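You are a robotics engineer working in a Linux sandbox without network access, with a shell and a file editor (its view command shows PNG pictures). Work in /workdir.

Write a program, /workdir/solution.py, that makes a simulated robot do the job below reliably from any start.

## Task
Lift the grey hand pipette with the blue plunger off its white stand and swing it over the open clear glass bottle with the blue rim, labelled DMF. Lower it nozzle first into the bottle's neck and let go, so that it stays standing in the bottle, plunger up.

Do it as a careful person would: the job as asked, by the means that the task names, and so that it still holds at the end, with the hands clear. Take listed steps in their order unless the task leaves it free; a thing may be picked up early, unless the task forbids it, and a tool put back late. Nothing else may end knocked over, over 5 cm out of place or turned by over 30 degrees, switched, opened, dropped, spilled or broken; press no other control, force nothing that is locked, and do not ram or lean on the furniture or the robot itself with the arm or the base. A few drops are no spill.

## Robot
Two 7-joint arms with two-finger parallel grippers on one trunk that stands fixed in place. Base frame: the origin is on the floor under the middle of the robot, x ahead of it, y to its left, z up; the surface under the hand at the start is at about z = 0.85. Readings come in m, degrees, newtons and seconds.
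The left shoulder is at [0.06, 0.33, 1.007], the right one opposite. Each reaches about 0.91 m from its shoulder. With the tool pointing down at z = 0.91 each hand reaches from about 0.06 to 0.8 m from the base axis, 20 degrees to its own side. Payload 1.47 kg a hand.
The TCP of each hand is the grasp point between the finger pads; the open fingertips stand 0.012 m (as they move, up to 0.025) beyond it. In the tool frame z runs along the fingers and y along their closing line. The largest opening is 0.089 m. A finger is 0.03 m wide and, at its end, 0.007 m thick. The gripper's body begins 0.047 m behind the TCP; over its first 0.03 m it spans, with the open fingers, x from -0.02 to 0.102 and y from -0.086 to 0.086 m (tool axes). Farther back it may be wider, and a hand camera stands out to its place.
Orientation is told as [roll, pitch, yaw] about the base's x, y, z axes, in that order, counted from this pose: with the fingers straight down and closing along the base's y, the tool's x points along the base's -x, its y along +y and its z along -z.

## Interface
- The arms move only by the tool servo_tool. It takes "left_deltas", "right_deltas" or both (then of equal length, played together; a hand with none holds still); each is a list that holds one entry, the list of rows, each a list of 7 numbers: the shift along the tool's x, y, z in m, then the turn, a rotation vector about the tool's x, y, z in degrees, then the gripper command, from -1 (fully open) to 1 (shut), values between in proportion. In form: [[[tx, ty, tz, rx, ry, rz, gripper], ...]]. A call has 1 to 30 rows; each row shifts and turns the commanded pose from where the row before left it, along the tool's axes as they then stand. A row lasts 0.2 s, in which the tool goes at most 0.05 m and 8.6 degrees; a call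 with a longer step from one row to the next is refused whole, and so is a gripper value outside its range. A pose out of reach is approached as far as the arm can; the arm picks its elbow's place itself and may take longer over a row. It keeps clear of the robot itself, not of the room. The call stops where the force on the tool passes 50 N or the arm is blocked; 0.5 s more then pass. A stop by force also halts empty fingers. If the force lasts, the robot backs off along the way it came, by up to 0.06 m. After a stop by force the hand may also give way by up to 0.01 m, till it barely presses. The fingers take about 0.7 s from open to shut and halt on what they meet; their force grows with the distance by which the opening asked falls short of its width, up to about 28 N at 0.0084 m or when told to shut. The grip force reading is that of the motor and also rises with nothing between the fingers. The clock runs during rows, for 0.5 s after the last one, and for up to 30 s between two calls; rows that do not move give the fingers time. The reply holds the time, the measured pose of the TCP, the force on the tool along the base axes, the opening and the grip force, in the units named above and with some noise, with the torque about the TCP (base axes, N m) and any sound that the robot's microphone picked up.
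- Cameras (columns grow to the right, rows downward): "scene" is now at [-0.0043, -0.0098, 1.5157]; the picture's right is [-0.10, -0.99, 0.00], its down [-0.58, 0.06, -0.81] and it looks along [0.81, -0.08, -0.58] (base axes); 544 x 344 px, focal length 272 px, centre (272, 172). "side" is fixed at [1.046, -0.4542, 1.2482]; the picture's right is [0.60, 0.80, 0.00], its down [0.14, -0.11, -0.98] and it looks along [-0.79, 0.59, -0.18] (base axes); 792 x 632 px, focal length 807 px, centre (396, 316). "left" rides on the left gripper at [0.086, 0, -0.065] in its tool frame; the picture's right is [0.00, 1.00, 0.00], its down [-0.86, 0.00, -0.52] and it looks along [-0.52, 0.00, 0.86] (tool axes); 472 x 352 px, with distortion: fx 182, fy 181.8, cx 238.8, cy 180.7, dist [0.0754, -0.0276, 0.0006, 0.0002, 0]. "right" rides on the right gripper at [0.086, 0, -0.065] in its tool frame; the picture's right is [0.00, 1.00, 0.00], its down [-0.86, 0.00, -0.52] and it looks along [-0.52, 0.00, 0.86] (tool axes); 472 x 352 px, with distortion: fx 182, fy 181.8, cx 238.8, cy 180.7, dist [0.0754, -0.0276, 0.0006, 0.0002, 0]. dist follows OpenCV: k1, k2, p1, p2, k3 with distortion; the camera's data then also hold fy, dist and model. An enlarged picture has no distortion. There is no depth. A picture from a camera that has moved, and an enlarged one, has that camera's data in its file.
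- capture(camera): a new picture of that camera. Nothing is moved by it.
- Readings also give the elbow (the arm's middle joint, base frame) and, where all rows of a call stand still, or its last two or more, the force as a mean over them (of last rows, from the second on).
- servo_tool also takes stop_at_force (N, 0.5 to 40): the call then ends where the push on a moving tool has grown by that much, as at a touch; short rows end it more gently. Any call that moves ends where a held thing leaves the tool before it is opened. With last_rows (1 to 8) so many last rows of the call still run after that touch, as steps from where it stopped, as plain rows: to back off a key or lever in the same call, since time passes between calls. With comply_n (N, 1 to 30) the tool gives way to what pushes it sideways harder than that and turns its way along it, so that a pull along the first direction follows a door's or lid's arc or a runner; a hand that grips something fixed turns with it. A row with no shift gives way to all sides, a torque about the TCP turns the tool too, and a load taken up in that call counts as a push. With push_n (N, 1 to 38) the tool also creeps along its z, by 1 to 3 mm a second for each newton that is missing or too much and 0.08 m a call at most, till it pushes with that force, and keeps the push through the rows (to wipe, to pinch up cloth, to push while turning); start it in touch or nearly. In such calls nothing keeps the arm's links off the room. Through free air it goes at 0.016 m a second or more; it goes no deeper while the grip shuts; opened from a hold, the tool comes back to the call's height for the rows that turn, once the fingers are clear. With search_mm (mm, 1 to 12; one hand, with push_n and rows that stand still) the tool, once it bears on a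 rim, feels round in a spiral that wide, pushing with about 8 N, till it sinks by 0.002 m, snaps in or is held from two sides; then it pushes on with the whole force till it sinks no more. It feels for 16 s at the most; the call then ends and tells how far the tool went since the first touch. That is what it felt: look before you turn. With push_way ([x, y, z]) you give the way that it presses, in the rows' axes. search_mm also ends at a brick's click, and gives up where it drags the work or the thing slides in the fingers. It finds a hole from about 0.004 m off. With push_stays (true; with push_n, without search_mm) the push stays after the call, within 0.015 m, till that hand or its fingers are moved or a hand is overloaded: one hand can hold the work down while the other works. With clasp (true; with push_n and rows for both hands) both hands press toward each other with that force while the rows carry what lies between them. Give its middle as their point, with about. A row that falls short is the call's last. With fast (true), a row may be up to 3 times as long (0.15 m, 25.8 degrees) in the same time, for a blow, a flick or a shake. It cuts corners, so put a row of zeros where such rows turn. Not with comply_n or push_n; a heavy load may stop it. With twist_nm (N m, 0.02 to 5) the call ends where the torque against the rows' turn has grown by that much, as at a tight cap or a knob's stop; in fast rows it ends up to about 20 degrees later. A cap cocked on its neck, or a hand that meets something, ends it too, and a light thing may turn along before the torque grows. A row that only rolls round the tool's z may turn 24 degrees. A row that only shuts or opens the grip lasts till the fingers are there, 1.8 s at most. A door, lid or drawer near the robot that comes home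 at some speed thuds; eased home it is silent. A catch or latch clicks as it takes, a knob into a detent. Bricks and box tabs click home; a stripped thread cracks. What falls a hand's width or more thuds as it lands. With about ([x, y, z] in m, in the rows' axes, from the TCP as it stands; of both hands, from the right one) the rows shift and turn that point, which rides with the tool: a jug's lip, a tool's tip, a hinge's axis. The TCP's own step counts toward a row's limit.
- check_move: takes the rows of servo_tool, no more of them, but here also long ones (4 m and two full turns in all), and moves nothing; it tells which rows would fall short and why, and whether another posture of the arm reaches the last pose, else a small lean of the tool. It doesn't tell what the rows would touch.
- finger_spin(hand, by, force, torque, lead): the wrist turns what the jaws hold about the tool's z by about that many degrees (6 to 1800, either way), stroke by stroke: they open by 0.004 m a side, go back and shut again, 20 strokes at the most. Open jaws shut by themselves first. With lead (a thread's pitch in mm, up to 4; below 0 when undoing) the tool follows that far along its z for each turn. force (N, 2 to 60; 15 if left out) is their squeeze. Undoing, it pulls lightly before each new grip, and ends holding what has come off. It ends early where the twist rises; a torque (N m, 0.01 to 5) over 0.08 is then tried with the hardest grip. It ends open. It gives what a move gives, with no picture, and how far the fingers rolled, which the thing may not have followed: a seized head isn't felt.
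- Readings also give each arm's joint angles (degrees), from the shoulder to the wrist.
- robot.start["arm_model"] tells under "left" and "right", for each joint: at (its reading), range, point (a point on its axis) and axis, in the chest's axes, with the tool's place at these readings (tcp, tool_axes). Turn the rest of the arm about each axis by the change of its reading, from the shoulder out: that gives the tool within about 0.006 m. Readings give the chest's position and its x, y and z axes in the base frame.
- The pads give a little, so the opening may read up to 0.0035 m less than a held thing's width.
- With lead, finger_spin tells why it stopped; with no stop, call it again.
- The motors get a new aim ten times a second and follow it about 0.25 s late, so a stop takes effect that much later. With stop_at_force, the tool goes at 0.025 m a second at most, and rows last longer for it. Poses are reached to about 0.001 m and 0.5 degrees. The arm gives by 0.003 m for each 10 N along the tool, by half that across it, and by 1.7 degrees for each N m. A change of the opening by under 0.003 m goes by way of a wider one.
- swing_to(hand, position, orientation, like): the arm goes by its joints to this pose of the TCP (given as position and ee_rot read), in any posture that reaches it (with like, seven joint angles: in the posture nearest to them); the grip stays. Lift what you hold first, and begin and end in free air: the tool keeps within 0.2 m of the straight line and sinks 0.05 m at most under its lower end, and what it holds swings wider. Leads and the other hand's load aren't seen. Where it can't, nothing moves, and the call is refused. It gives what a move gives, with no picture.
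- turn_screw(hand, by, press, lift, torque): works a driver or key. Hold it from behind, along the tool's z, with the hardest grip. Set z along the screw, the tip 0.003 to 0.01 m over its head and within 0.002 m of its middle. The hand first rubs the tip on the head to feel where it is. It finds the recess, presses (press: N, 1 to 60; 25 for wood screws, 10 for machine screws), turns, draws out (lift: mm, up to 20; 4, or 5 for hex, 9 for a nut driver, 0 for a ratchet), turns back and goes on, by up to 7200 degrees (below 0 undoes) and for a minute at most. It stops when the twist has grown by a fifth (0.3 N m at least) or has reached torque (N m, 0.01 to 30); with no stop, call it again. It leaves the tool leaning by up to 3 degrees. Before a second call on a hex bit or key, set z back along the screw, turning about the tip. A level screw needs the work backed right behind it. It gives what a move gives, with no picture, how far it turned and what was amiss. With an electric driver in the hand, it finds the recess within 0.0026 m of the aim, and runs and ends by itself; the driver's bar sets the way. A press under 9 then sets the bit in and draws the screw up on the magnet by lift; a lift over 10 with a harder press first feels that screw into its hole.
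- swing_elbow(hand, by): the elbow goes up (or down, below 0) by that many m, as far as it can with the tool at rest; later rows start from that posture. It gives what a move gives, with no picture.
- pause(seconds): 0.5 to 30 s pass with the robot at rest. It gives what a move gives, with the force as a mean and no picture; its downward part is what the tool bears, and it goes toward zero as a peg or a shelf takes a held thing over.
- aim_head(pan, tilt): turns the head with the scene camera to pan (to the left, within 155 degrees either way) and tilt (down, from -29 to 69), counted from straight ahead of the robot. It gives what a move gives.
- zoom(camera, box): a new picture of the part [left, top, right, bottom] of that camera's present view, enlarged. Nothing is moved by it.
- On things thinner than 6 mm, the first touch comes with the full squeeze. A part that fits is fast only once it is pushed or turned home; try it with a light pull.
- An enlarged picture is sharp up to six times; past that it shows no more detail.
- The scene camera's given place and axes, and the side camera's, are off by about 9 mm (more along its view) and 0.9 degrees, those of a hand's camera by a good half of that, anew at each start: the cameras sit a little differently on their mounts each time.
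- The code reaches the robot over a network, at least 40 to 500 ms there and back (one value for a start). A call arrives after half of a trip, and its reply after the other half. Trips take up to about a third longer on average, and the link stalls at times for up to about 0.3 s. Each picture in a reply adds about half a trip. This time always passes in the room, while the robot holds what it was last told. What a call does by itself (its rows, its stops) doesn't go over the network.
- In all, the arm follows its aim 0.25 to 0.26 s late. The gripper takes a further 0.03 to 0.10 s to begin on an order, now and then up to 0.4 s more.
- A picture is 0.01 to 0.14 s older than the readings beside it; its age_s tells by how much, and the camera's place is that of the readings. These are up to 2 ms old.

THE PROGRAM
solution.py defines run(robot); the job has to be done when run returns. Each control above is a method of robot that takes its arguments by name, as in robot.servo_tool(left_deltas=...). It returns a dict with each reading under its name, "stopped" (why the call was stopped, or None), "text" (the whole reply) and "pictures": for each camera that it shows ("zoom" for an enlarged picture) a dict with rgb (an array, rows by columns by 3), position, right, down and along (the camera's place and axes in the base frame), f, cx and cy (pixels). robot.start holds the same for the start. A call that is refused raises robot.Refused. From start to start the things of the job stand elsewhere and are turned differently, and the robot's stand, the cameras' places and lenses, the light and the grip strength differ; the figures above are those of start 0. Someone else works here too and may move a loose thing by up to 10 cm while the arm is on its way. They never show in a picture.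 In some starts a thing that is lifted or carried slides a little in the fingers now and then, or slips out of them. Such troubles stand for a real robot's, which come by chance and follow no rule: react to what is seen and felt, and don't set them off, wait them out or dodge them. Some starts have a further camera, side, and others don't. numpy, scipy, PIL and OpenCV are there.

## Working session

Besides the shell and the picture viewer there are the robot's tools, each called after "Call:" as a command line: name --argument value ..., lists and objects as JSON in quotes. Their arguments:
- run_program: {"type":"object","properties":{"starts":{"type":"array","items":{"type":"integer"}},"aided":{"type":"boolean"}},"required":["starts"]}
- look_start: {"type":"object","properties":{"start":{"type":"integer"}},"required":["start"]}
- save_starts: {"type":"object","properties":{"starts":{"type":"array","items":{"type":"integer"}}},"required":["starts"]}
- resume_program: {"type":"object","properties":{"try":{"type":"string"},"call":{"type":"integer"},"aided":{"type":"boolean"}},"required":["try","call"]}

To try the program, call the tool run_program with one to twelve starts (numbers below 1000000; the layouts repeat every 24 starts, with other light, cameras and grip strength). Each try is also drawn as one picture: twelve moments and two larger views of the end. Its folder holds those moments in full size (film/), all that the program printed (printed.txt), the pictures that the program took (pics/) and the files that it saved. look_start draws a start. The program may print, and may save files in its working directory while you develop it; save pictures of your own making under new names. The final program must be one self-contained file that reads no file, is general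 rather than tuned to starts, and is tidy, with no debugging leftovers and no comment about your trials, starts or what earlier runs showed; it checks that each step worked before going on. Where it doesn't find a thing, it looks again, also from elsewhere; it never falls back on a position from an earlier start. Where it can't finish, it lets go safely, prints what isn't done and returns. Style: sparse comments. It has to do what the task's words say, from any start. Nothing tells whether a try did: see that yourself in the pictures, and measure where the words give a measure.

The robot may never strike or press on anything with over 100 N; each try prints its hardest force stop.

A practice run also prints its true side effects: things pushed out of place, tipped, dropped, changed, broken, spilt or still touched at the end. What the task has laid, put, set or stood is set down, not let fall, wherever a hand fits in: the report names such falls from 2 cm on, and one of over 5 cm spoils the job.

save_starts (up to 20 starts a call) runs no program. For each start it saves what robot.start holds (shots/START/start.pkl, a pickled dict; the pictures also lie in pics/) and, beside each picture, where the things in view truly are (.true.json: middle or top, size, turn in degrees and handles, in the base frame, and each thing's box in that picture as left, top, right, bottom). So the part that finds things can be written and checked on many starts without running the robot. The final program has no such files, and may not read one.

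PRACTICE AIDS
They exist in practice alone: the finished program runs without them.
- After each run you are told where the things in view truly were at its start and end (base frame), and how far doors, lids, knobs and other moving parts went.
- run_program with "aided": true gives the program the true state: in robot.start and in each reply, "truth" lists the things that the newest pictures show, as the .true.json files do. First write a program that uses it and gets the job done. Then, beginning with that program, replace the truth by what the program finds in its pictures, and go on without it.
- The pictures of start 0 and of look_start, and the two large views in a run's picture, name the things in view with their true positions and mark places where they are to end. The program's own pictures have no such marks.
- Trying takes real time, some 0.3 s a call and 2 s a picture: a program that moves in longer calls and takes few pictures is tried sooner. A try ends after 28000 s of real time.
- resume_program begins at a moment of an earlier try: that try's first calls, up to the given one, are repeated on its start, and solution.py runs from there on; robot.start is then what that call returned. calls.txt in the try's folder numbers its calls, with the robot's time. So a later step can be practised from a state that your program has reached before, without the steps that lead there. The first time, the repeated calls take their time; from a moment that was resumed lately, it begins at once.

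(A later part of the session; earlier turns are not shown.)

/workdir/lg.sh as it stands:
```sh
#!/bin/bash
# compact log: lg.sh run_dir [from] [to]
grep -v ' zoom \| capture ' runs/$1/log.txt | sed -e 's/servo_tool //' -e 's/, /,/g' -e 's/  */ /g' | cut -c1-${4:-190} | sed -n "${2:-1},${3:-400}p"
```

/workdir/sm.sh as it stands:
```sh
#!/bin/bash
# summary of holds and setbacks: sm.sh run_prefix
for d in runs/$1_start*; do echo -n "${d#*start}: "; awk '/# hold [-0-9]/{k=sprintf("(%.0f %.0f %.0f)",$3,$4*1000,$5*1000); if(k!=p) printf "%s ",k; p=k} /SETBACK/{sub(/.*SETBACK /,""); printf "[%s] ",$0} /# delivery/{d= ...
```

View /workdir/runs/030_start2020/film.png

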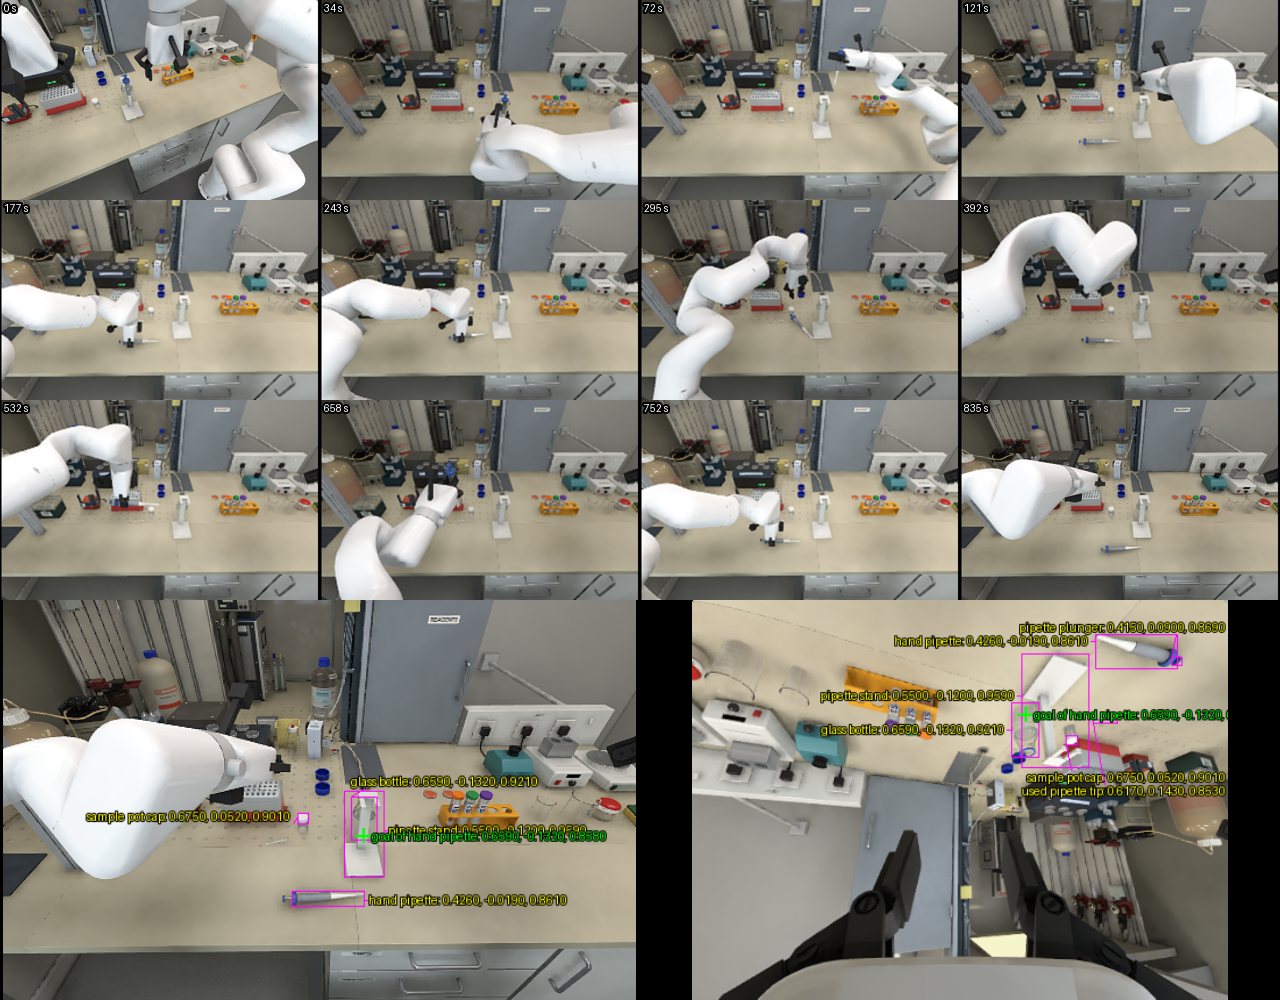

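```bash
cd /workdir && ./lg.sh 030_start2020 140 420 150 | grep -v '# pick\|# find scene\|# find left False 1 \|# watch'
```

```text
149 t=225.0 l [0.4975,0.1039,1.1358] [-0.1,5.3,-79.7] q[12,9,20,78,-7,97,132] F[0.1,0.3,-0.2] w0.0451 0.1 
 # find left False 97 0.775 [0.4895 0.1305 0.8667] [-0.1755 0.9799 0.0952] 0.988
152 t=228.9 l [0.4942,0.1029,1.1349] [-0.1,5.3,-79.7] q[12,8,20,79,-7,97,132] F[0.4,-0.3,-0.1] w0.0451 0.1 
 # find left False 97 0.755 [0.4896 0.1303 0.8663] [-0.1753 0.9798 0.0965] 0.975
154 t=231.5 l [0.4948,0.1022,1.1349] [0.3,5.6,-79.8] q[12,8,21,79,-7,96,132] F[-0.5,0.3,-0.1] w0.0451 0.0 
155 t=242.8 l [0.4944,0.1016,0.8785] [-0.2,5.7,-79.9] q[12,13,18,116,-10,56,136] F[0.8,-0.5,0.1] w0.0451 0.0 
156 t=244.3 l [0.4943,0.1016,0.8785] [-0.2,5.7,-79.9] q[12,13,18,116,-10,56,136] F[0.5,-0.1,0.6] w0.0211 22.5 
157 t=247.7 l [0.4965,0.1041,1.1363] [0.3,5.0,-79.9] q[13,8,18,80,-6,96,131] F[0.5,-0.7,-0.7] w0.0211 22.8 
158 t=249.6 l [0.4288,0.0994,1.1745] [0.1,5.6,-79.3] q[14,-1,20,83,-4,102,134] F[0.4,0.5,-1.1] w0.0 17.5 heard=thud,thud
 # SETBACK the pipette slipped out of the fingers
159 t=251.1 l [0.4289,0.0994,1.1744] [0.1,5.6,-79.3] q[14,-1,20,83,-4,102,134] F[0.1,0.1,-0.1] w0.0453 0.1 
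160 t=252.5 l [0.4289,0.1,1.175] [0.0,5.1,-79.8] q[14,-2,19,83,-3,102,133] F[0.1,-0.3,-1.1] w0.0453 0.0 
161 t=256.6 l [0.4282,0.1,1.2145] [-0.3,32.6,-136.9] q[22,-8,26,91,-29,96,87] F[0.1,0.2,0.1] w0.0453 0.1 
162 t=260.8 l [0.4256,0.1006,1.2522] [-0.4,60.3,164.2] q[37,-42,1,134,-35,35,41] F[-0.1,0.4,0.0] w0.0453 0.1 
163 t=264.3 swing_to l [0.3364,0.4311,1.3237] [0.0,-39.8,-18.1] q[4,-12,-36,67,-157,-95,-44] F[0.4,-0.1,-0.6] w0.0453 0.1 
164 t=265.5 aim_head {'pan': 0,'tilt': 38}
 # find left True 1 0.735 [ 0.6584 -0.1373 0.9917] [-0. 0. 1.] 0.863
 # find right True 1 0.817 [ 0.6608 -0.1346 0.9918] [-0. -0. 1.] 0.787
183 t=279.8 swing_to l [0.4251,0.1009,1.2524] [0.1,60.0,164.9] q[37,-42,1,134,-34,36,41] F[0.2,-0.7,0.5] w0.0453 0.1 
184 t=280.9 l [0.4256,0.1007,1.2526] [0.2,59.8,165.0] q[37,-42,1,134,-34,36,41] F[0.5,-0.1,0.9] w0.0453 0.1 
 # find left True 1 0.881 [ 0.6594 -0.1315 0.992 ] [-0. 0. 1.] 0.863
 # find left False 97 0.829 [0.6297 0.0364 0.8635] [0.7923 0.6037 0.0884] 0.975
 # hold number 0 [ 0.6075 0.0194 1.07 37.3038 84.9292]
189 t=286.0 l [0.4276,0.0998,1.2143] [0.0,32.5,-168.7] q[30,-22,11,108,-22,75,55] F[-0.3,0.7,0.1] w0.0453 0.1 
190 t=288.9 l [0.4297,0.0989,1.1749] [0.0,5.1,-142.9] q[26,-6,8,90,-4,94,71] F[-0.1,-0.2,-0.6] w0.0453 0.0 
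191 t=291.5 l [0.6072,0.0212,1.0746] [0.1,5.4,-142.4] q[27,34,8,54,-9,91,71] F[-0.8,0.1,0.4] w0.0453 0.0 
 # find left False 97 0.728 [0.627 0.0357 0.8672] [0.7979 0.5958 0.0921] 0.85
194 t=294.8 l [0.6046,0.0187,1.0754] [-0.2,5.0,-143.2] q[27,34,8,52,-9,92,70] F[-0.1,-0.3,0.1] w0.0453 0.0 
 # find left False 97 0.712 [0.627 0.0357 0.867 ] [0.7974 0.5968 0.089 ] 0.838
196 t=297.3 l [0.6038,0.0178,1.0753] [0.1,5.4,-143.2] q[28,33,8,54,-9,91,70] F[0.0,-0.2,0.1] w0.0453 0.1 
197 t=306.2 l [0.6045,0.0171,0.878] [0.1,5.4,-143.2] q[26,34,7,86,-10,59,74] F[0.2,-0.1,0.3] w0.0453 0.1 
198 t=307.8 l [0.6045,0.017,0.878] [-0.2,5.0,-143.2] q[26,34,7,85,-10,60,73] F[-0.3,0.0,-0.7] w0.0204 22.8 
199 t=310.5 l [0.6074,0.0223,1.0735] [0.3,5.5,-142.7] q[28,33,6,55,-9,90,70] F[-0.2,0.3,-0.8] w0.0204 22.8 
200 t=313.4 l [0.43,0.0981,1.1771] [0.0,5.2,-142.7] q[26,-6,8,89,-4,95,71] F[0.3,-0.2,-0.6] w0.0204 23.4 
201 t=316.4 l [0.4269,0.0996,1.2139] [0.3,32.1,-168.5] q[30,-22,11,108,-22,75,55] F[0.3,0.0,0.2] w0.0204 22.8 
202 t=319.5 l [0.4248,0.1002,1.252] [-0.1,60.0,164.5] q[37,-42,1,134,-34,35,41] F[0.1,0.3,-0.2] w0.0204 23.2 
203 t=322.0 l [0.4251,0.1006,1.2483] [-178.7,83.2,-14.0] q[-36,-68,39,156,-39,-38,76] F[0.2,0.2,-1.5] w0.0204 23.1 
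 # find left False 12 0.766 [0.4374 0.0971 1.2783] [-0.1826 0.0454 0.9821] 0.925
 # hold 4.042 0.027 0.013 aside 0.104 0.098
 # find left False 12 0.799 [0.4372 0.097 1.2786] [-0.182 0.0452 0.9823] 0.925
 # hold 4.008 0.028 0.013 aside 0.222 0.102
206 t=325.8 l [0.4255,0.1021,1.2532] [0.2,60.1,165.0] q[41,-42,-2,134,-38,37,44] F[-0.1,0.6,-0.3] w0.0204 22.6 
 # lay [ 25. 25. 25. 25. -8.6741 -1000. ]
207 t=329.8 l [0.4278,0.0989,1.2143] [-0.1,30.8,-142.7] q[27,-11,19,94,-27,92,81] F[-0.3,0.9,-2.2] w0.0204 23.3 
208 t=333.8 l [0.4293,0.1003,1.1754] [-0.1,0.8,-89.9] q[19,-4,12,87,0,98,122] F[-0.1,1.0,-0.7] w0.0204 22.9 
209 t=335.5 l [0.47,0.1432,1.1343] [-0.2,0.8,-89.9] q[16,-4,9,93,0,91,114] F[0.1,0.0,-0.4] w0.0204 22.9 
210 t=346.9 l [0.472,0.1424,0.8835] [0.3,0.4,-89.9] q[16,3,9,128,-1,49,116] F[-0.4,0.5,0.6] w0.0204 23.1 stopped in row 27 (left hand): the force on t
 TEXT clock: 346.9 | left_position: [0.472,0.1424,0.8835] | left_ee_rot: [0.3,0.4,-89.9] | left_contact_force: [-0.4,0.5,0.6] | left_torque: [0.0,-0.0
211 t=348.2 l [0.4721,0.1424,0.8835] [0.3,0.4,-89.9] q[16,3,9,128,-1,49,116] F[-1.2,0.3,0.7] w0.045 0.2 
 # SETBACK the left arm cannot lower the pipette into the bottle
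212 t=349.5 l [0.4721,0.1424,0.8835] [0.3,0.4,-89.9] q[16,3,9,128,-1,49,116] F[0.5,0.3,-0.1] w0.052 0.0 
213 t=353.1 l [0.4735,0.1417,0.9452] [-0.1,0.4,-89.9] q[15,-1,9,122,0,60,115] F[-0.1,-0.5,0.7] w0.052 0.0 
214 t=355.8 l [0.4679,0.142,1.1323] [0.0,0.9,-89.9] q[15,-4,10,94,0,90,115] F[0.5,-0.1,0.2] w0.052 0.0 
215 t=357.5 l [0.4292,0.1008,1.1759] [-0.1,0.9,-89.9] q[18,-4,13,87,0,98,121] F[0.4,0.0,-0.1] w0.052 0.0 
216 t=361.5 l [0.4281,0.1,1.214] [0.5,30.7,-142.6] q[25,-11,20,94,-26,91,80] F[-0.2,0.5,-0.1] w0.052 0.1 
217 t=365.5 l [0.4261,0.1017,1.2532] [-0.4,60.1,164.6] q[40,-42,-1,134,-37,37,43] F[0.5,0.9,-0.6] w0.052 0.1 
218 t=369.3 swing_to l [0.3365,0.4312,1.3243] [-0.1,-40.3,-17.9] q[3,-12,-36,68,-156,-94,-44] F[-1.1,0.0,0.5] w0.052 0.0 
219 t=370.6 aim_head {'pan': 0,'tilt': 38}
 # find left True 1 0.728 [ 0.6586 -0.1377 0.9914] [-0. 0. 1.] 0.85
 # find right True 1 0.823 [ 0.6605 -0.1347 0.992 ] [-0. -0. 1.] 0.825
238 t=383.1 swing_to l [0.4256,0.1012,1.2524] [0.1,60.1,164.8] q[37,-42,1,134,-34,35,41] F[0.9,-0.5,0.1] w0.052 0.1 
239 t=384.4 l [0.4258,0.1011,1.2526] [0.1,60.1,165.2] q[37,-42,1,134,-35,36,42] F[0.5,0.5,0.0] w0.0448 0.1 
 # find left True 1 0.886 [ 0.6594 -0.1318 0.992 ] [-0. 0. 1.] 0.875
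 # find left False 97 0.762 [0.473 0.1665 0.8642] [-0.0028 0.9918 0.128 ] 0.65
 # find left False 97 0.758 [0.4734 0.1671 0.8611] [-0.0158 0.9718 0.2353] 0.662
 # find left False 97 0.757 [0.4727 0.1664 0.865 ] [-0.0005 0.9907 0.1363] 0.662
 # hold number 0 [ 0.4738 0.1399 1.13 90.932 76.3912]
246 t=391.7 l [0.4277,0.098,1.2132] [0.1,36.7,-142.0] q[18,-13,29,97,-30,90,83] F[-0.4,0.7,-0.5] w0.0448 0.1 
247 t=395.5 l [0.43,0.0988,1.1759] [-0.1,13.9,-89.4] q[13,4,27,77,-13,108,128] F[0.3,-0.3,0.8] w0.0448 0.0 
248 t=397.2 l [0.4728,0.14,1.1356] [0.1,13.6,-88.9] q[9,3,23,85,-13,99,122] F[-0.1,0.0,0.1] w0.0448 0.0 
 # find left False 97 0.797 [0.4703 0.1649 0.8659] [0.0043 0.9954 0.0956] 0.938
251 t=400.8 l [0.4715,0.1359,1.1349] [-0.1,5.4,-90.0] q[6,-1,21,90,-4,94,118] F[0.2,0.0,0.1] w0.0448 0.1 
 # find left False 97 0.745 [0.4711 0.1648 0.8663] [0.0054 0.9959 0.0899] 0.912
253 t=403.2 l [0.4707,0.136,1.135] [-0.1,5.0,-90.5] q[6,-1,21,90,-4,93,117] F[0.3,0.3,-0.1] w0.0448 0.1 
254 t=414.5 l [0.471,0.1376,0.8785] [0.2,5.4,-90.3] q[7,6,20,126,-9,52,123] F[0.8,-0.4,0.6] w0.0448 0.0 
255 t=416.0 l [0.471,0.1376,0.8787] [0.2,5.4,-90.3] q[7,6,20,126,-9,52,123] F[0.2,-0.4,0.3] w0.0211 22.7 
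256 t=419.4 l [0.4723,0.1385,1.1351] [0.2,13.5,-88.8] q[10,3,22,86,-13,99,122] F[-0.1,-0.6,-0.5] w0.0203 23.2 
257 t=421.1 l [0.4308,0.0998,1.1753] [-0.1,13.9,-89.3] q[14,4,26,78,-13,108,128] F[0.9,-0.1,-1.2] w0.0203 23.3 
258 t=424.9 l [0.4285,0.0983,1.2148] [-0.4,36.6,-142.4] q[19,-12,28,96,-31,91,83] F[0.0,-0.4,-1.3] w0.0203 22.3 
259 t=428.6 l [0.4245,0.1022,1.2518] [-0.3,60.3,164.8] q[36,-43,2,134,-34,35,41] F[0.0,0.4,-0.9] w0.0203 23.1 
260 t=431.1 l [0.4248,0.1014,1.248] [-179.6,83.3,-14.3] q[-36,-68,39,156,-40,-37,77] F[0.8,0.1,-1.0] w0.0203 22.9 
 # find left False 12 0.949 [0.4366 0.098 1.274 ] [-0.113 0.0275 0.9932] 0.988
 # hold -0.021 0.024 0.01 aside 0.288 0.072
 # find left False 12 0.829 [0.4366 0.098 1.274 ] [-0.1133 0.0273 0.9932] 0.988
 # hold -0.007 0.024 0.01 aside 0.282 0.086
263 t=434.9 l [0.4258,0.1011,1.2532] [0.9,60.5,165.9] q[40,-42,-1,134,-38,36,45] F[0.2,-1.0,-1.1] w0.0203 23.0 
 # lay [ 25. 25. 25. 25. -0.7614 -1000. ]
264 t=439.0 l [0.4274,0.0981,1.2151] [-0.5,32.7,-142.8] q[27,-11,20,94,-29,92,82] F[-0.2,-0.3,-0.8] w0.0203 22.5 
265 t=442.9 l [0.4301,0.1003,1.1747] [0.1,5.0,-89.9] q[19,-2,15,84,-4,100,123] F[0.0,-0.2,-0.5] w0.0203 22.5 
266 t=444.7 l [0.4704,0.1458,1.1348] [0.1,5.0,-90.1] q[16,-2,11,92,-4,93,116] F[-0.5,-0.7,-1.0] w0.0203 23.0 
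267 t=456.0 l [0.4696,0.1437,0.8802] [0.1,4.9,-90.0] q[15,4,11,127,-7,51,121] F[0.9,-0.5,1.4] w0.0203 22.7 
268 t=457.3 l [0.4699,0.1439,0.8792] [0.1,4.9,-90.0] q[15,4,11,127,-7,51,121] F[0.6,-0.2,0.1] w0.0444 0.1 
 # SETBACK the left arm cannot lower the pipette into the bottle
269 t=458.6 l [0.4698,0.1439,0.8791] [0.1,4.9,-90.0] q[15,4,11,127,-7,51,121] F[-0.1,-0.2,0.5] w0.0516 0.0 
270 t=462.2 l [0.4714,0.1376,0.939] [-0.2,4.8,-90.1] q[16,0,11,121,-5,61,119] F[-0.3,-0.5,0.4] w0.0516 0.0 
271 t=464.9 l [0.469,0.1477,1.1355] [0.1,4.9,-90.1] q[15,-3,11,92,-4,93,116] F[-0.3,0.4,0.2] w0.0516 0.1 
272 t=466.6 l [0.4296,0.0985,1.175] [0.0,5.3,-90.1] q[19,-2,16,84,-4,101,124] F[-0.3,0.1,-0.3] w0.0516 0.1 
273 t=470.6 l [0.4291,0.0978,1.2132] [0.0,32.6,-142.4] q[25,-11,21,94,-28,92,82] F[-0.6,0.2,-0.4] w0.0516 0.1 
274 t=474.5 l [0.4247,0.1015,1.2543] [0.2,60.7,165.3] q[40,-42,-1,134,-38,36,44] F[1.0,-0.1,0.1] w0.0516 0.1 
275 t=478.1 swing_to l [0.3368,0.4318,1.3243] [-0.3,-40.1,-17.7] q[4,-11,-36,67,-156,-95,-43] F[-0.5,-0.8,-0.6] w0.0516 0.1 
276 t=479.4 aim_head {'pan': 0,'tilt': 38}
 # find left True 1 0.732 [ 0.6584 -0.1373 0.9916] [-0. 0. 1.] 0.85
 # find right True 1 0.828 [ 0.6603 -0.1349 0.9921] [-0. -0. 1.] 0.775
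295 t=492.9 swing_to l [0.4255,0.1011,1.2519] [0.2,60.1,165.1] q[37,-42,1,134,-35,35,42] F[-0.9,-0.5,0.2] w0.0516 0.1 
296 t=494.3 l [0.4256,0.1011,1.2521] [0.2,60.1,165.1] q[37,-42,1,134,-35,36,42] F[-0.5,-0.2,-0.7] w0.0446 0.1 
 # find left True 1 0.878 [ 0.6593 -0.1319 0.992 ] [-0. 0. 1.] 0.887
 # find left False 97 0.71 [0.4704 0.1708 0.8637] [-0.0002 0.9977 0.0683] 0.562
 # find left False 97 0.713 [0.4705 0.1708 0.8633] [-0.0019 0.9973 0.0737] 0.588
 # find left False 97 0.712 [0.4704 0.1708 0.8633] [-0.0033 0.9974 0.0724] 0.575
 # hold number 0 [ 0.4705 0.1429 1.13 90.1105 85.7746]
303 t=501.7 l [0.4275,0.0984,1.2151] [0.1,32.1,-142.3] q[20,-11,25,94,-27,92,81] F[0.2,-1.4,0.0] w0.0446 0.1 
304 t=505.6 l [0.4307,0.1,1.1742] [-0.1,4.4,-90.1] q[13,-2,20,85,-3,100,123] F[0.4,-0.1,-0.8] w0.0446 0.0 
305 t=507.3 l [0.469,0.1424,1.1344] [0.0,4.4,-89.7] q[10,-2,17,92,-3,93,116] F[-0.5,0.7,0.3] w0.0446 0.1 
 # find left False 97 0.766 [0.4682 0.1693 0.8667] [0.0034 0.996 0.0891] 0.963
308 t=513.0 l [0.4681,0.1406,1.1348] [0.0,4.9,-90.2] q[10,-2,17,91,-4,93,116] F[-0.7,-0.7,0.3] w0.0446 0.0 
 # find left False 97 0.742 [0.4683 0.1689 0.8667] [0.0037 0.9972 0.075 ] 0.912
310 t=516.0 l [0.4683,0.141,1.1351] [0.0,4.4,-90.2] q[10,-2,17,92,-3,93,116] F[0.4,0.9,-0.1] w0.0446 0.0 
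311 t=527.6 l [0.4696,0.1403,0.8778] [0.0,4.4,-90.2] q[10,5,17,127,-7,51,121] F[0.3,0.0,0.0] w0.0446 0.1 
312 t=529.1 l [0.4696,0.1403,0.8779] [0.0,4.4,-90.2] q[10,5,17,127,-7,51,121] F[0.1,-0.7,0.9] w0.0207 23.5 
313 t=532.5 l [0.4681,0.1442,1.134] [0.2,4.4,-89.8] q[10,-3,16,92,-3,92,116] F[0.0,-0.7,-1.1] w0.0207 22.8 
314 t=534.2 l [0.4315,0.0986,1.1731] [-0.1,4.3,-89.9] q[13,-2,20,85,-3,100,123] F[0.3,0.8,-0.9] w0.0207 22.8 
315 t=538.1 l [0.4262,0.0978,1.2165] [-0.2,32.2,-142.7] q[20,-11,25,94,-27,92,81] F[0.1,0.9,-1.3] w0.0207 22.9 
316 t=542.1 l [0.4257,0.1019,1.2529] [0.1,60.2,165.2] q[36,-42,1,134,-34,35,42] F[-0.1,-0.2,-0.5] w0.0207 22.4 
317 t=544.6 l [0.4259,0.1013,1.248] [-179.1,83.1,-13.9] q[-36,-68,39,156,-40,-38,77] F[-0.1,-0.3,-0.8] w0.0207 22.9 
 # find left False 12 0.764 [0.4351 0.0987 1.2777] [-0.1221 0.0293 0.9921] 0.938
 # hold 0.31 0.028 0.008 aside 0.145 0.056
 # find left False 12 0.805 [0.435 0.0987 1.2778] [-0.1225 0.0299 0.992 ] 0.938
 # hold 0.344 0.028 0.008 aside 0.154 0.031
320 t=548.5 l [0.4243,0.1017,1.253] [0.2,60.2,164.9] q[41,-43,-2,134,-38,37,44] F[-0.4,-0.5,-1.5] w0.0207 22.9 
 # lay [ 25. 25. 25. 25. -9.8786 -1000. ]
321 t=552.6 l [0.4271,0.0989,1.2137] [-0.3,32.5,-142.7] q[27,-11,20,94,-29,92,82] F[-0.9,-0.2,-1.2] w0.0207 22.8 
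322 t=556.5 l [0.4281,0.1007,1.1764] [0.1,4.3,-90.0] q[19,-3,14,85,-3,100,123] F[0.0,-0.3,-0.1] w0.0207 23.4 
323 t=558.3 l [0.4713,0.1406,1.134] [-0.1,4.5,-90.0] q[16,-2,10,91,-4,93,116] F[0.4,-0.6,-0.5] w0.0207 22.6 
324 t=569.5 l [0.4692,0.1411,0.8788] [0.0,4.9,-90.0] q[16,5,11,127,-7,51,121] F[0.5,0.2,-1.2] w0.0207 22.9 
325 t=570.9 l [0.4693,0.1411,0.8789] [0.0,4.9,-90.0] q[16,5,11,127,-7,51,121] F[0.2,-0.8,-0.3] w0.0451 0.0 
 # SETBACK the left arm cannot lower the pipette into the bottle
326 t=572.2 l [0.4693,0.1411,0.8788] [0.0,4.9,-90.0] q[16,5,11,127,-7,51,121] F[0.1,-1.0,0.6] w0.0517 0.0 
327 t=575.7 l [0.4696,0.1374,0.937] [0.0,4.9,-90.0] q[16,0,11,121,-5,61,120] F[-0.9,-1.1,0.6] w0.0517 0.0 
328 t=578.5 l [0.4733,0.1408,1.1354] [0.0,4.4,-90.0] q[16,-1,11,90,-4,93,116] F[0.2,-1.2,-0.2] w0.0517 0.0 
329 t=580.2 l [0.4273,0.0991,1.1758] [0.0,4.4,-90.0] q[19,-3,15,85,-3,100,123] F[0.1,-0.1,0.5] w0.0517 0.0 
330 t=584.2 l [0.426,0.0984,1.2139] [-0.3,32.6,-142.8] q[26,-11,21,95,-28,92,82] F[-0.2,0.3,-0.1] w0.0517 0.0 
331 t=588.2 l [0.425,0.1019,1.2527] [0.3,60.5,165.1] q[41,-43,-2,134,-38,36,44] F[-0.8,0.2,0.8] w0.0517 0.0 
332 t=591.9 swing_to l [0.3364,0.4314,1.324] [-0.1,-39.8,-18.1] q[6,-12,-37,67,-157,-95,-43] F[0.8,-0.4,-0.1] w0.0517 0.1 
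333 t=593.1 aim_head {'pan': 0,'tilt': 38}
 # find left True 1 0.746 [ 0.6578 -0.1369 0.9921] [-0. 0. 1.] 0.863
 # find right True 1 0.817 [ 0.6607 -0.1346 0.9919] [-0. -0. 1.] 0.775
352 t=605.5 swing_to l [0.4251,0.1009,1.2518] [0.2,60.3,165.2] q[38,-42,0,134,-36,36,43] F[1.2,0.5,-0.9] w0.0517 0.0 
353 t=606.8 l [0.4256,0.1008,1.2523] [0.2,60.3,165.2] q[38,-42,0,134,-36,36,43] F[-0.8,0.4,0.8] w0.045 0.0 
 # find left True 1 0.879 [ 0.6594 -0.1318 0.992 ] [-0. 0. 1.] 0.875
 # find left False 97 0.692 [0.4695 0.172 0.864 ] [0.0014 0.9978 0.0658] 0.475
 # find left False 97 0.69 [0.4696 0.183 0.8648] [-0.0017 -0.9974 -0.072 ] 0.487
 # find left False 97 0.69 [0.4695 0.1719 0.8645] [0.0015 0.9976 0.0694] 0.5
 # hold number 0 [ 0.4936 0.1431 1.13 99.0729 74.5165]
360 t=614.4 l [0.428,0.0976,1.2144] [-0.5,38.0,-138.3] q[18,-10,30,94,-33,94,88] F[-0.1,1.0,-0.5] w0.045 0.0 
361 t=618.4 l [0.4298,0.0985,1.175] [-0.3,15.3,-81.0] q[14,7,27,74,-14,112,137] F[0.0,0.0,0.1] w0.045 0.0 
362 t=620.1 l [0.4935,0.1417,1.1352] [0.2,15.2,-80.9] q[10,10,23,78,-16,103,130] F[-0.3,0.2,0.0] w0.045 0.1 
 # find left False 97 0.82 [0.4676 0.1703 0.8658] [0.0048 0.9953 0.0964] 0.925
365 t=624.4 l [0.4686,0.1427,1.1343] [0.0,5.8,-90.3] q[6,-2,21,91,-4,93,116] F[0.3,0.0,0.6] w0.045 0.0 
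 # find left False 97 0.745 [0.4675 0.1703 0.8669] [0.0037 0.9962 0.0867] 0.925
367 t=628.4 l [0.4673,0.1416,1.1347] [0.0,5.0,-90.3] q[6,-2,21,92,-4,93,116] F[-0.1,0.5,0.9] w0.045 0.1 
368 t=639.6 l [0.4671,0.1433,0.8791] [0.0,5.0,-90.3] q[6,4,20,127,-8,51,121] F[-1.1,0.1,-0.3] w0.045 0.0 
369 t=641.2 l [0.4672,0.1433,0.8793] [0.0,5.0,-90.3] q[6,4,20,127,-8,51,121] F[0.4,-0.1,1.3] w0.0207 23.1 
370 t=644.5 l [0.4919,0.1421,1.1354] [-0.1,15.1,-80.6] q[11,9,22,78,-15,104,130] F[-0.9,0.2,-0.8] w0.0205 23.1 
371 t=646.4 l [0.4302,0.0979,1.1743] [-0.1,15.6,-81.1] q[16,7,25,74,-14,112,137] F[0.1,0.5,0.7] w0.0205 22.9 
372 t=650.3 l [0.4284,0.0979,1.2147] [0.3,38.0,-137.7] q[21,-10,28,94,-33,94,88] F[0.0,0.8,-0.6] w0.0205 23.5 
373 t=654.3 l [0.4256,0.1001,1.2519] [-0.1,60.4,164.8] q[36,-42,2,134,-34,35,41] F[0.1,-0.3,-2.0] w0.0205 23.0 
374 t=656.8 l [0.4252,0.1011,1.2482] [177.8,83.1,-17.4] q[-35,-68,39,156,-38,-37,76] F[0.0,-0.4,-0.8] w0.0205 23.0 
 # find left False 12 0.864 [0.4371 0.0977 1.2755] [-0.1432 0.042 0.9888] 0.988
 # hold 1.687 0.025 0.011 aside 0.279 0.09
 # find left False 12 0.822 [0.437 0.0977 1.2755] [-0.1442 0.0425 0.9886] 0.988
 # hold 1.747 0.025 0.011 aside 0.304 0.077
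377 t=660.7 l [0.4258,0.1009,1.2531] [-0.2,60.0,164.8] q[40,-42,-1,134,-38,37,44] F[0.5,0.1,-0.9] w0.0205 22.8 
 # lay [ 25. 25. 25. 25. -10.28 -1000. ]
378 t=664.8 l [0.428,0.097,1.2144] [-0.1,31.7,-142.6] q[26,-11,20,94,-28,92,82] F[0.2,-0.2,-1.6] w0.0205 22.9 
379 t=668.7 l [0.4292,0.1005,1.175] [-0.1,3.0,-89.9] q[18,-3,14,86,-2,99,122] F[0.1,0.0,-1.0] w0.0205 22.9 
380 t=670.5 l [0.4702,0.1451,1.135] [0.1,3.6,-89.8] q[15,-3,11,92,-3,92,116] F[-0.2,-0.4,-0.1] w0.0205 22.5 
381 t=681.9 l [0.4706,0.144,0.8811] [0.2,3.0,-90.3] q[15,4,11,128,-5,50,118] F[-1.0,0.6,0.3] w0.0205 23.2 stopped in row 28 (left hand): the force on 
 TEXT clock: 681.9 | left_position: [0.4706,0.144,0.8811] | left_ee_rot: [0.2,3.0,-90.3] | left_contact_force: [-1.0,0.6,0.3] | left_mean force: [-1.5
382 t=683.5 l [0.4706,0.144,0.8811] [0.2,3.0,-90.3] q[15,4,11,128,-5,50,118] F[-0.3,0.0,-0.9] w0.0447 0.1 
 # SETBACK the left arm cannot lower the pipette into the bottle
383 t=684.8 l [0.4706,0.144,0.8811] [0.2,3.0,-90.3] q[15,4,11,128,-5,50,118] F[-0.3,0.1,0.1] w0.0523 0.0 
384 t=688.3 l [0.47,0.1414,0.9416] [0.2,3.0,-90.3] q[15,-1,11,122,-3,60,117] F[0.2,0.5,-0.2] w0.0523 0.1 
385 t=691.0 l [0.4697,0.1429,1.1345] [-0.2,3.7,-89.7] q[14,-2,11,92,-3,92,116] F[0.1,-0.1,0.5] w0.0515 0.0 
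386 t=692.8 l [0.4306,0.103,1.1756] [-0.1,3.1,-89.7] q[18,-3,15,85,-2,99,122] F[-0.2,-0.2,1.5] w0.0521 0.0 
387 t=696.7 l [0.4286,0.097,1.2144] [0.4,31.5,-142.6] q[25,-11,21,94,-27,92,81] F[0.3,-0.3,-0.3] w0.0521 0.0 
388 t=700.6 l [0.4254,0.1,1.2526] [-0.5,59.8,164.7] q[39,-42,0,133,-36,37,43] F[-0.4,-0.3,0.0] w0.0521 0.0 
389 t=704.1 swing_to l [0.3365,0.4314,1.3241] [-0.2,-40.0,-17.9] q[5,-12,-37,67,-157,-95,-43] F[-0.3,-0.9,-0.3] w0.0521 0.0 
390 t=705.3 aim_head {'pan': 0,'tilt': 38}
 # find left True 1 0.728 [ 0.6576 -0.1368 0.9915] [-0. 0. 1.] 0.85
 # find right True 1 0.818 [ 0.6607 -0.1346 0.9919] [-0. -0. 1.] 0.8
409 t=717.7 swing_to l [0.4252,0.1005,1.2517] [-0.3,60.0,164.8] q[38,-42,1,134,-35,36,42] F[0.2,0.0,-0.1] w0.0521 0.1 
410 t=719.0 l [0.4254,0.1008,1.2528] [-0.4,59.9,164.8] q[38,-42,1,134,-35,36,42] F[-0.8,-1.0,-0.3] w0.0448 0.0 
 # find left True 1 0.885 [ 0.6593 -0.132 0.992 ] [-0. 0. 1.] 0.863
 # find left False 97 0.693 [0.4717 0.1725 0.8639] [0.0028 0.9975 0.0713] 0.55
 # find left False 97 0.691 [0.4717 0.1724 0.8639] [0.008 0.9981 0.0607] 0.525
 # find left False 97 0.691 [0.4717 0.1723 0.8638] [0.0055 0.998 0.0625] 0.525
 # hold number 0 [ 0.4716 0.1445 1.13 89.8399 85.9136]
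417 t=727.1 l [0.4275,0.0991,1.2138] [0.1,32.2,-142.6] q[21,-12,24,95,-27,91,81] F[0.4,-0.6,0.3] w0.0448 0.0 
418 t=731.0 l [0.4299,0.0982,1.1751] [-0.3,3.9,-90.3] q[14,-2,19,84,-2,100,123] F[-1.1,0.6,0.8] w0.0448 0.1 
419 t=732.7 l [0.4708,0.1442,1.1366] [0.2,3.9,-90.3] q[10,-2,15,92,-3,92,115] F[-0.3,0.3,-0.4] w0.0448 0.1 
 # find left False 97 0.764 [0.4698 0.1707 0.8668] [0.0094 0.997 0.0771] 0.95
422 t=736.5 l [0.4704,0.1421,1.1344] [0.2,4.4,-90.3] q[11,-2,16,92,-4,92,116] F[-0.6,-0.4,0.0] w0.0448 0.1 
 # find left False 97 0.749 [0.4697 0.1706 0.8668] [0.0096 0.9963 0.0853] 0.912
424 t=740.5 l [0.469,0.1426,1.1347] [-0.3,4.9,-90.3] q[11,-2,16,91,-4,93,116] F[-0.2,0.4,0.1] w0.0448 0.1 
425 t=751.7 l [0.4702,0.1418,0.878] [0.0,5.0,-90.8] q[11,5,16,127,-8,51,121] F[0.4,-0.1,0.2] w0.0448 0.1 
426 t=753.3 l [0.4701,0.1418,0.8782] [0.0,5.0,-90.8] q[11,5,16,127,-7,51,121] F[-1.0,0.4,0.9] w0.0204 22.7 
427 t=756.6 l [0.4722,0.1455,1.1368] [0.1,3.8,-90.2] q[10,-2,15,91,-3,93,115] F[0.4,-0.6,-0.6] w0.0204 23.0 
428 t=758.8 l [0.4275,0.098,1.1747] [0.1,3.8,-90.2] q[14,-3,19,85,-2,100,123] F[0.7,-0.7,0.5] w0.0001 17.6 stopped in row 5 (left hand): the held thin
 TEXT clock: 758.8 | left_position: [0.4275,0.098,1.1747] | left_ee_rot: [0.1,3.8,-90.2] | left_contact_force: [0.7,-0.7,0.5] | left_mean force: [-0.4
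 # SETBACK the pipette slipped out of the fingers
429 t=760.4 l [0.4275,0.098,1.1747] [0.1,3.8,-90.2] q[14,-3,19,85,-2,100,123] F[-0.4,-0.4,-0.4] w0.0446 0.1 
430 t=761.7 l [0.4294,0.098,1.1759] [0.1,3.8,-90.2] q[14,-3,19,85,-2,100,123] F[0.4,0.6,0.2] w0.0446 0.0 
431 t=765.6 l [0.4277,0.0999,1.2138] [0.0,32.0,-142.8] q[21,-12,24,95,-27,91,80] F[0.2,0.1,-0.4] w0.0446 0.0 
432 t=769.6 l [0.4248,0.0996,1.2522] [-0.8,59.9,164.3] q[36,-42,2,134,-33,36,41] F[-0.2,0.0,-0.4] w0.0446 0.1 
433 t=773.2 swing_to l [0.3366,0.4313,1.3238] [0.0,-40.0,-18.2] q[-2,-11,-33,68,-155,-95,-45] F[-0.3,-0.4,-0.2] w0.0446 0.1 
434 t=774.4 aim_head {'pan': 0,'tilt': 38}
```

```bash
cd /workdir && cat pl.py; echo ----; cat /tmp/pp.py; echo ----; cat /tmp/sh2.py; echo ----; cat dat.py; ls shots | head -50 | tr '\n' ' '; ./sm.sh 030; ./sm.sh 028
```

```text
import numpy as np,pickle,glob,json,time
from kin import *
np.set_printoptions(precision=3,suppress=True,linewidth=200)
LAY=[]
for s in range(24):
    T={}
    for f in glob.glob(f'shots/{s}/pics/*.true.json'):
        for t in json.load(open(f))['things']: T[t['name']]=t
    LAY.append((np.array((T.get('pipette stand') or T.get('hand pipette') or {'centre':[.55,-.17]})['centre'][:2]),np.array(T['glass bottle']['centre'][:2])))
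st=pickle.load(open('shots/0/start.pkl','rb'))
def follow(a,q,poses):
    p0,r0=a.fk(q)[:2];Q=[]
    for p,r in poses:
        rv=Rot.from_matrix(r0.T@r).as_rotvec();n=int(max(1,np.ceil(np.linalg.norm(p-p0)/.04),np.ceil(np.linalg.norm(rv)/.14)))
        for k in range(1,n+1):
            q,ok=a.ik(p0+(p-p0)*k/n,r0@Rot.from_rotvec(rv*k/n).as_matrix(),q,12)
            if not ok: return None
            Q.append(q)
        p0,r0=p,r
    return Q
def spheres(a,q,w):
    t,R,P,A=a.fk(q);h=w/2
    L=np.array([[0,s*(h+dy),z,r] for s in(-1,1) for dy,z,r in((-.004,.015,.013),(.0,-.005,.013),(.014,-.03,.02),(.023,-.06,.022))]+[[0,0,-.09,.055],[0,0,-.14,.05],[0,0,-.2,.05],[.07,0,-.08,.04]])
    C=np.vstack([t+L[:,:3]@R.T,P[4]+np.linspace(0,1,5)[:,None]*(P[3]-P[4])])
    return C,np.r_[L[:,3],[.055]*5]
def room(a,Q,w,S):
    c=1;low=2;jm=999
    for q in Q:
        C,r=spheres(a,q,w);d=np.maximum(np.abs(C-[S[0]+.011,S[1],.96])-[.035,.023,.109],0)
        c=min(c,(np.linalg.norm(d,axis=1)-r).min());low=min(low,(C[:,2]-r)[8:].min());jm=min(jm,np.degrees(np.minimum(q-a.rng[:,0],a.rng[:,1]-q)).min())
    return c,low,jm
if __name__=='__main__':
  for TH in (12,):
   for name,like in (('A',[91,-22,-22,106,119,-62,-114]),('B',[70,-22,-22,106,-60,60,50]),('C',[70,-22,-22,106,-10,10,20])):
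    print(TH,name)
    for k,(S,B) in enumerate(LAY):
        if k not in (0,1,2,4,5,7,11,13,16,17,23): continue
        o=f'{k:2d}'
        for h,sg in(('left',1),('right',-1)):
            a=Arm(st,h);q0,ok=a.ik(np.array([.42,.1*sg,1.25]),tool(-15*sg,30),np.radians(like))
            if k==0: print(h,ok,np.degrees(q0).round())
            best=None
            for gy in (-18*sg,):
                R=tool(gy,TH);G=np.r_[S,1.027]-R[:,2]*.012
                Q1=follow(a,q0,[(G-R[:,2]*.11+[0,0,.15],R),(G-R[:,2]*.07,R),(G,R),(G+[-.052,0,.006],R),(G+[-.052,0,.21],R)])
                if Q1 is None: continue
                _,l1,j1=room(a,Q1,.05,S)
                for by in np.arange(-100,31,10)*sg:
                    R=tool(by,TH);G=np.r_[B,1.013]-R[:,2]*.012
                    Q=follow(a,Q1[-1],[(G+[0,0,.22],R),(G,R),(G-R[:,2]*.08,R)])
                    if Q is None: continue
                    c,l,j=room(a,Q[-8:],.06,S);j=min(j,room(a,Q,.06,S)[2]);sc=min(c,.04)+min(j,20)*.001+min(l,.99)-abs(by-gy)*1e-4
                    if best is None or sc>best[0]: best=(sc,by,c,l,j,l1,j1)
            o+='  | '+(' none'.ljust(48) if best is None else 'yaw %4d c %.3f low %.3f j %3d ; low %.3f j %3d'%best[1:])
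        print(o)
----
import sys; sys.path.insert(0,'/workdir')
from core import *
import core,time
from pl import LAY,st
from multiprocessing import Pool
A=[Arm(st,h) for h in('left','right')]
P=np.degrees(POSTURES)
def f(n):
    S,B=LAY[n];o=f'{n:2d} ';S=np.r_[S,1.0645];B=np.r_[B,.992];t=time.time()
    for a,s in zip(A,(1,-1)):
        for p in P:
            s0=pose([.43,.1*s,1.25],-15.*s,30.)
            m,_,y=a.plan_fetch(np.radians(p)[None],s0,S,0.,B)
            if m<0: o+=' '*19+'.';continue
            r=fetch_route(S,0.,y);q,_=a.follow(np.radians(p)[None],[s0]+r,[],.045)
            M=a.rate_deliveries(q,r[-1][None],room_boxes(S)+[stand_box(S,0.)],B)[0]
            o+=' %3d:%3d %4d,%2d,%2d '%(m*1e3,y,*(DELIVERIES[M.argmax()]*[1,1,100]))
        o+=' |'
    return o+' %.1f'%(time.time()-t)
print('\n'.join(Pool(2).map(f,[int(a) for a in sys.argv[1:]])))
----
import sys; sys.path.insert(0,'/workdir')
from core import *
from pl import LAY,st
A=[Arm(st,h) for h in('left','right')]
H=LOWEST_HOLD
for n in (4,13,17):
  for b,p in product((0,1),POSTURES):
    S,B=LAY[n];S=np.r_[S,1.0645];B=np.r_[B,.992];a=A[b];s=(1,-1)[b]
    s0=pose([.43,.1*s,1.25],-15.*s,30.)
    m,_,y=a.plan_fetch(p[None],s0,S,0.,B)
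    if m<0: continue
    r=fetch_route(S,0.,y);q,_=a.follow(p[None],[s0]+r,[],.045)
    bx=room_boxes(S)+[stand_box(S,0.)]
    M=a.rate_deliveries(q,r[-1][None],bx,B)[0];yaw,nod,lift=DELIVERIES[M.argmax()]
    over=delivery_route(B,yaw,Hold())[0];q2,_=a.follow(q,[r[-1],midway(r[-1],over,nod),over],[],.02)
    o=f'{n} {"LR"[b]} {int(np.degrees(p[0]))} m {m*1e3:.0f} {yaw},{nod},{lift}'
    sh=pose([.43,-.19*s,1.33],-35*s,-7)
    for qq,st_ in((q,r[-1]),(q2,over)):
      for H2 in (Hold(0,.014,-.035),Hold(0,-.04,-.022)):
        top=at_height(st_,carry_height(H));q3,r0=a.follow(qq,[st_,top],bx,.02,H)
        route=a.plan_carry(q3,top,sh,bx,H)
        q4,room=a.follow(q3,[top]+route+route[-2::-1]+[top],bx,.02,H)
        M=a.rate_deliveries(q4,top[None],bx,B,H2)[0]
        o+=' | %d %5.0f %5.0f'%(len(route),room[0]*1e3,M.max()*1e3)
    print(o)
----
import pickle,glob,numpy as np
from PIL import Image,ImageDraw
def load(pat='runs/007_*'):
    return {f.split('start')[1].split('/')[0]:pickle.load(open(f,'rb')) for f in sorted(glob.glob(pat+'/data.pkl'))}
def mont(ims,cols,w,out='pics/m.png',labels=None):
    ims=[Image.fromarray(np.ascontiguousarray(i)).convert('RGB') for i in ims]
    ims=[i.resize((w,int(i.height*w/i.width)),Image.LANCZOS) for i in ims]
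    h=max(i.height for i in ims);m=Image.new('RGB',(cols*w,h*((len(ims)+cols-1)//cols)))
    for k,i in enumerate(ims):
        if labels: ImageDraw.Draw(i).text((3,3),str(labels[k]),fill=(255,0,0))
        m.paste(i,((k%cols)*w,(k//cols)*h))
    m.save(out)
0 1 10 11 12 13 14 15 16 17 18 19 2 20 21 22 23 3 4 5 6 7 8 9 17: (0 30 0) (-1 31 -0) (-0 30 -1) [the bottle is not where it was] (0 31 -1) (0 31 -0) (0 30 -1)  | -60.0 0.0 0.0 | aim 1.7 1.3
2020: (0 30 0) (1 30 -1) [the bottle is not where it was] (-4 12 -38) [the right arm cannot lower the pipette into the bottle] [the pipette slipped out of the fingers] [the pipette slipped out of the fingers] (4 27 13) (4 28 13) [the left arm cannot lower the pipette into the bottle] (-0 24 10) [the left arm cannot lower the pipette into the bottle] (0 28 8) [the left arm cannot lower the pipette into the bottle] (2 25 11) [the left arm cannot lower the pipette into the bottle] [the pipette slipped out of the fingers] [the pipette slipped out of the fingers]  | 90.0 0.0 0.12 | aim
5: (1 32 0) (1 32 -0) [the bottle is not where it was] (1 32 -1) (0 30 -1)  | -30.0 0.0 0.0 | aim 1.6 0.4
6: (0 30 1) (0 30 0) (0 30 -0) [the bottle is not where it was] (0 30 0)  | -40.0 0.0 0.0 | aim 1.1 0.4
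2016: (-0 32 -1) (0 32 -1)  | -10.0 0.0 0.0 | aim 0.7 1.9
2017: (0 31 -0) (0 16 -10) (-1 15 -10) (0 16 -13) (0 16 -12) (0 16 -13)  | 30.0 0.0 0.0 | aim 1.5 0.8
2018: (1 32 0)  | 0.0 0.0 0.0 | aim 2.1 1.8
2019: (0 31 -1)  | 0.0 0.0 0.0 | aim 1.4 2.4
2020: [the bottle was not seen] [the bottle was not seen] [the bottle was not seen] [the bottle was not seen]  |  | aim
2021: (0 31 0) (0 30 0) (0 31 0) (0 31 -0) (0 31 0)  | -20.0 0.0 0.0 | aim 0.1 3.7
2022: (1 31 2) (1 30 1) (1 31 1) (1 31 0) (1 31 1)  | -40.0 0.0 0.0 | aim 1.3 2.3
2023: (0 31 -0) (0 32 -1) (1 31 -0) (1 32 -0)  | 0.0 0.0 0.0 | aim 1.0 0.4
2024: (0 30 -0) (0 31 -0) (1 30 -1) (0 29 -2)  | 0.0 0.0 0.0 | aim 3.1 0.3
2025: (0 30 -0) (1 30 -1)  | -20.0 0.0 0.0 | aim 0.8 2.2
2026: (0 30 -1) (1 30 -1) (1 30 -0) (1 31 -1)  | 0.0 0.0 0.0 | aim 2.7 1.2
2027: (0 32 1) (0 15 -1) (0 15 -2) (0 14 -6) (0 15 -5)  | 0.0 0.0 0.0 | aim 4.6 2.8
```

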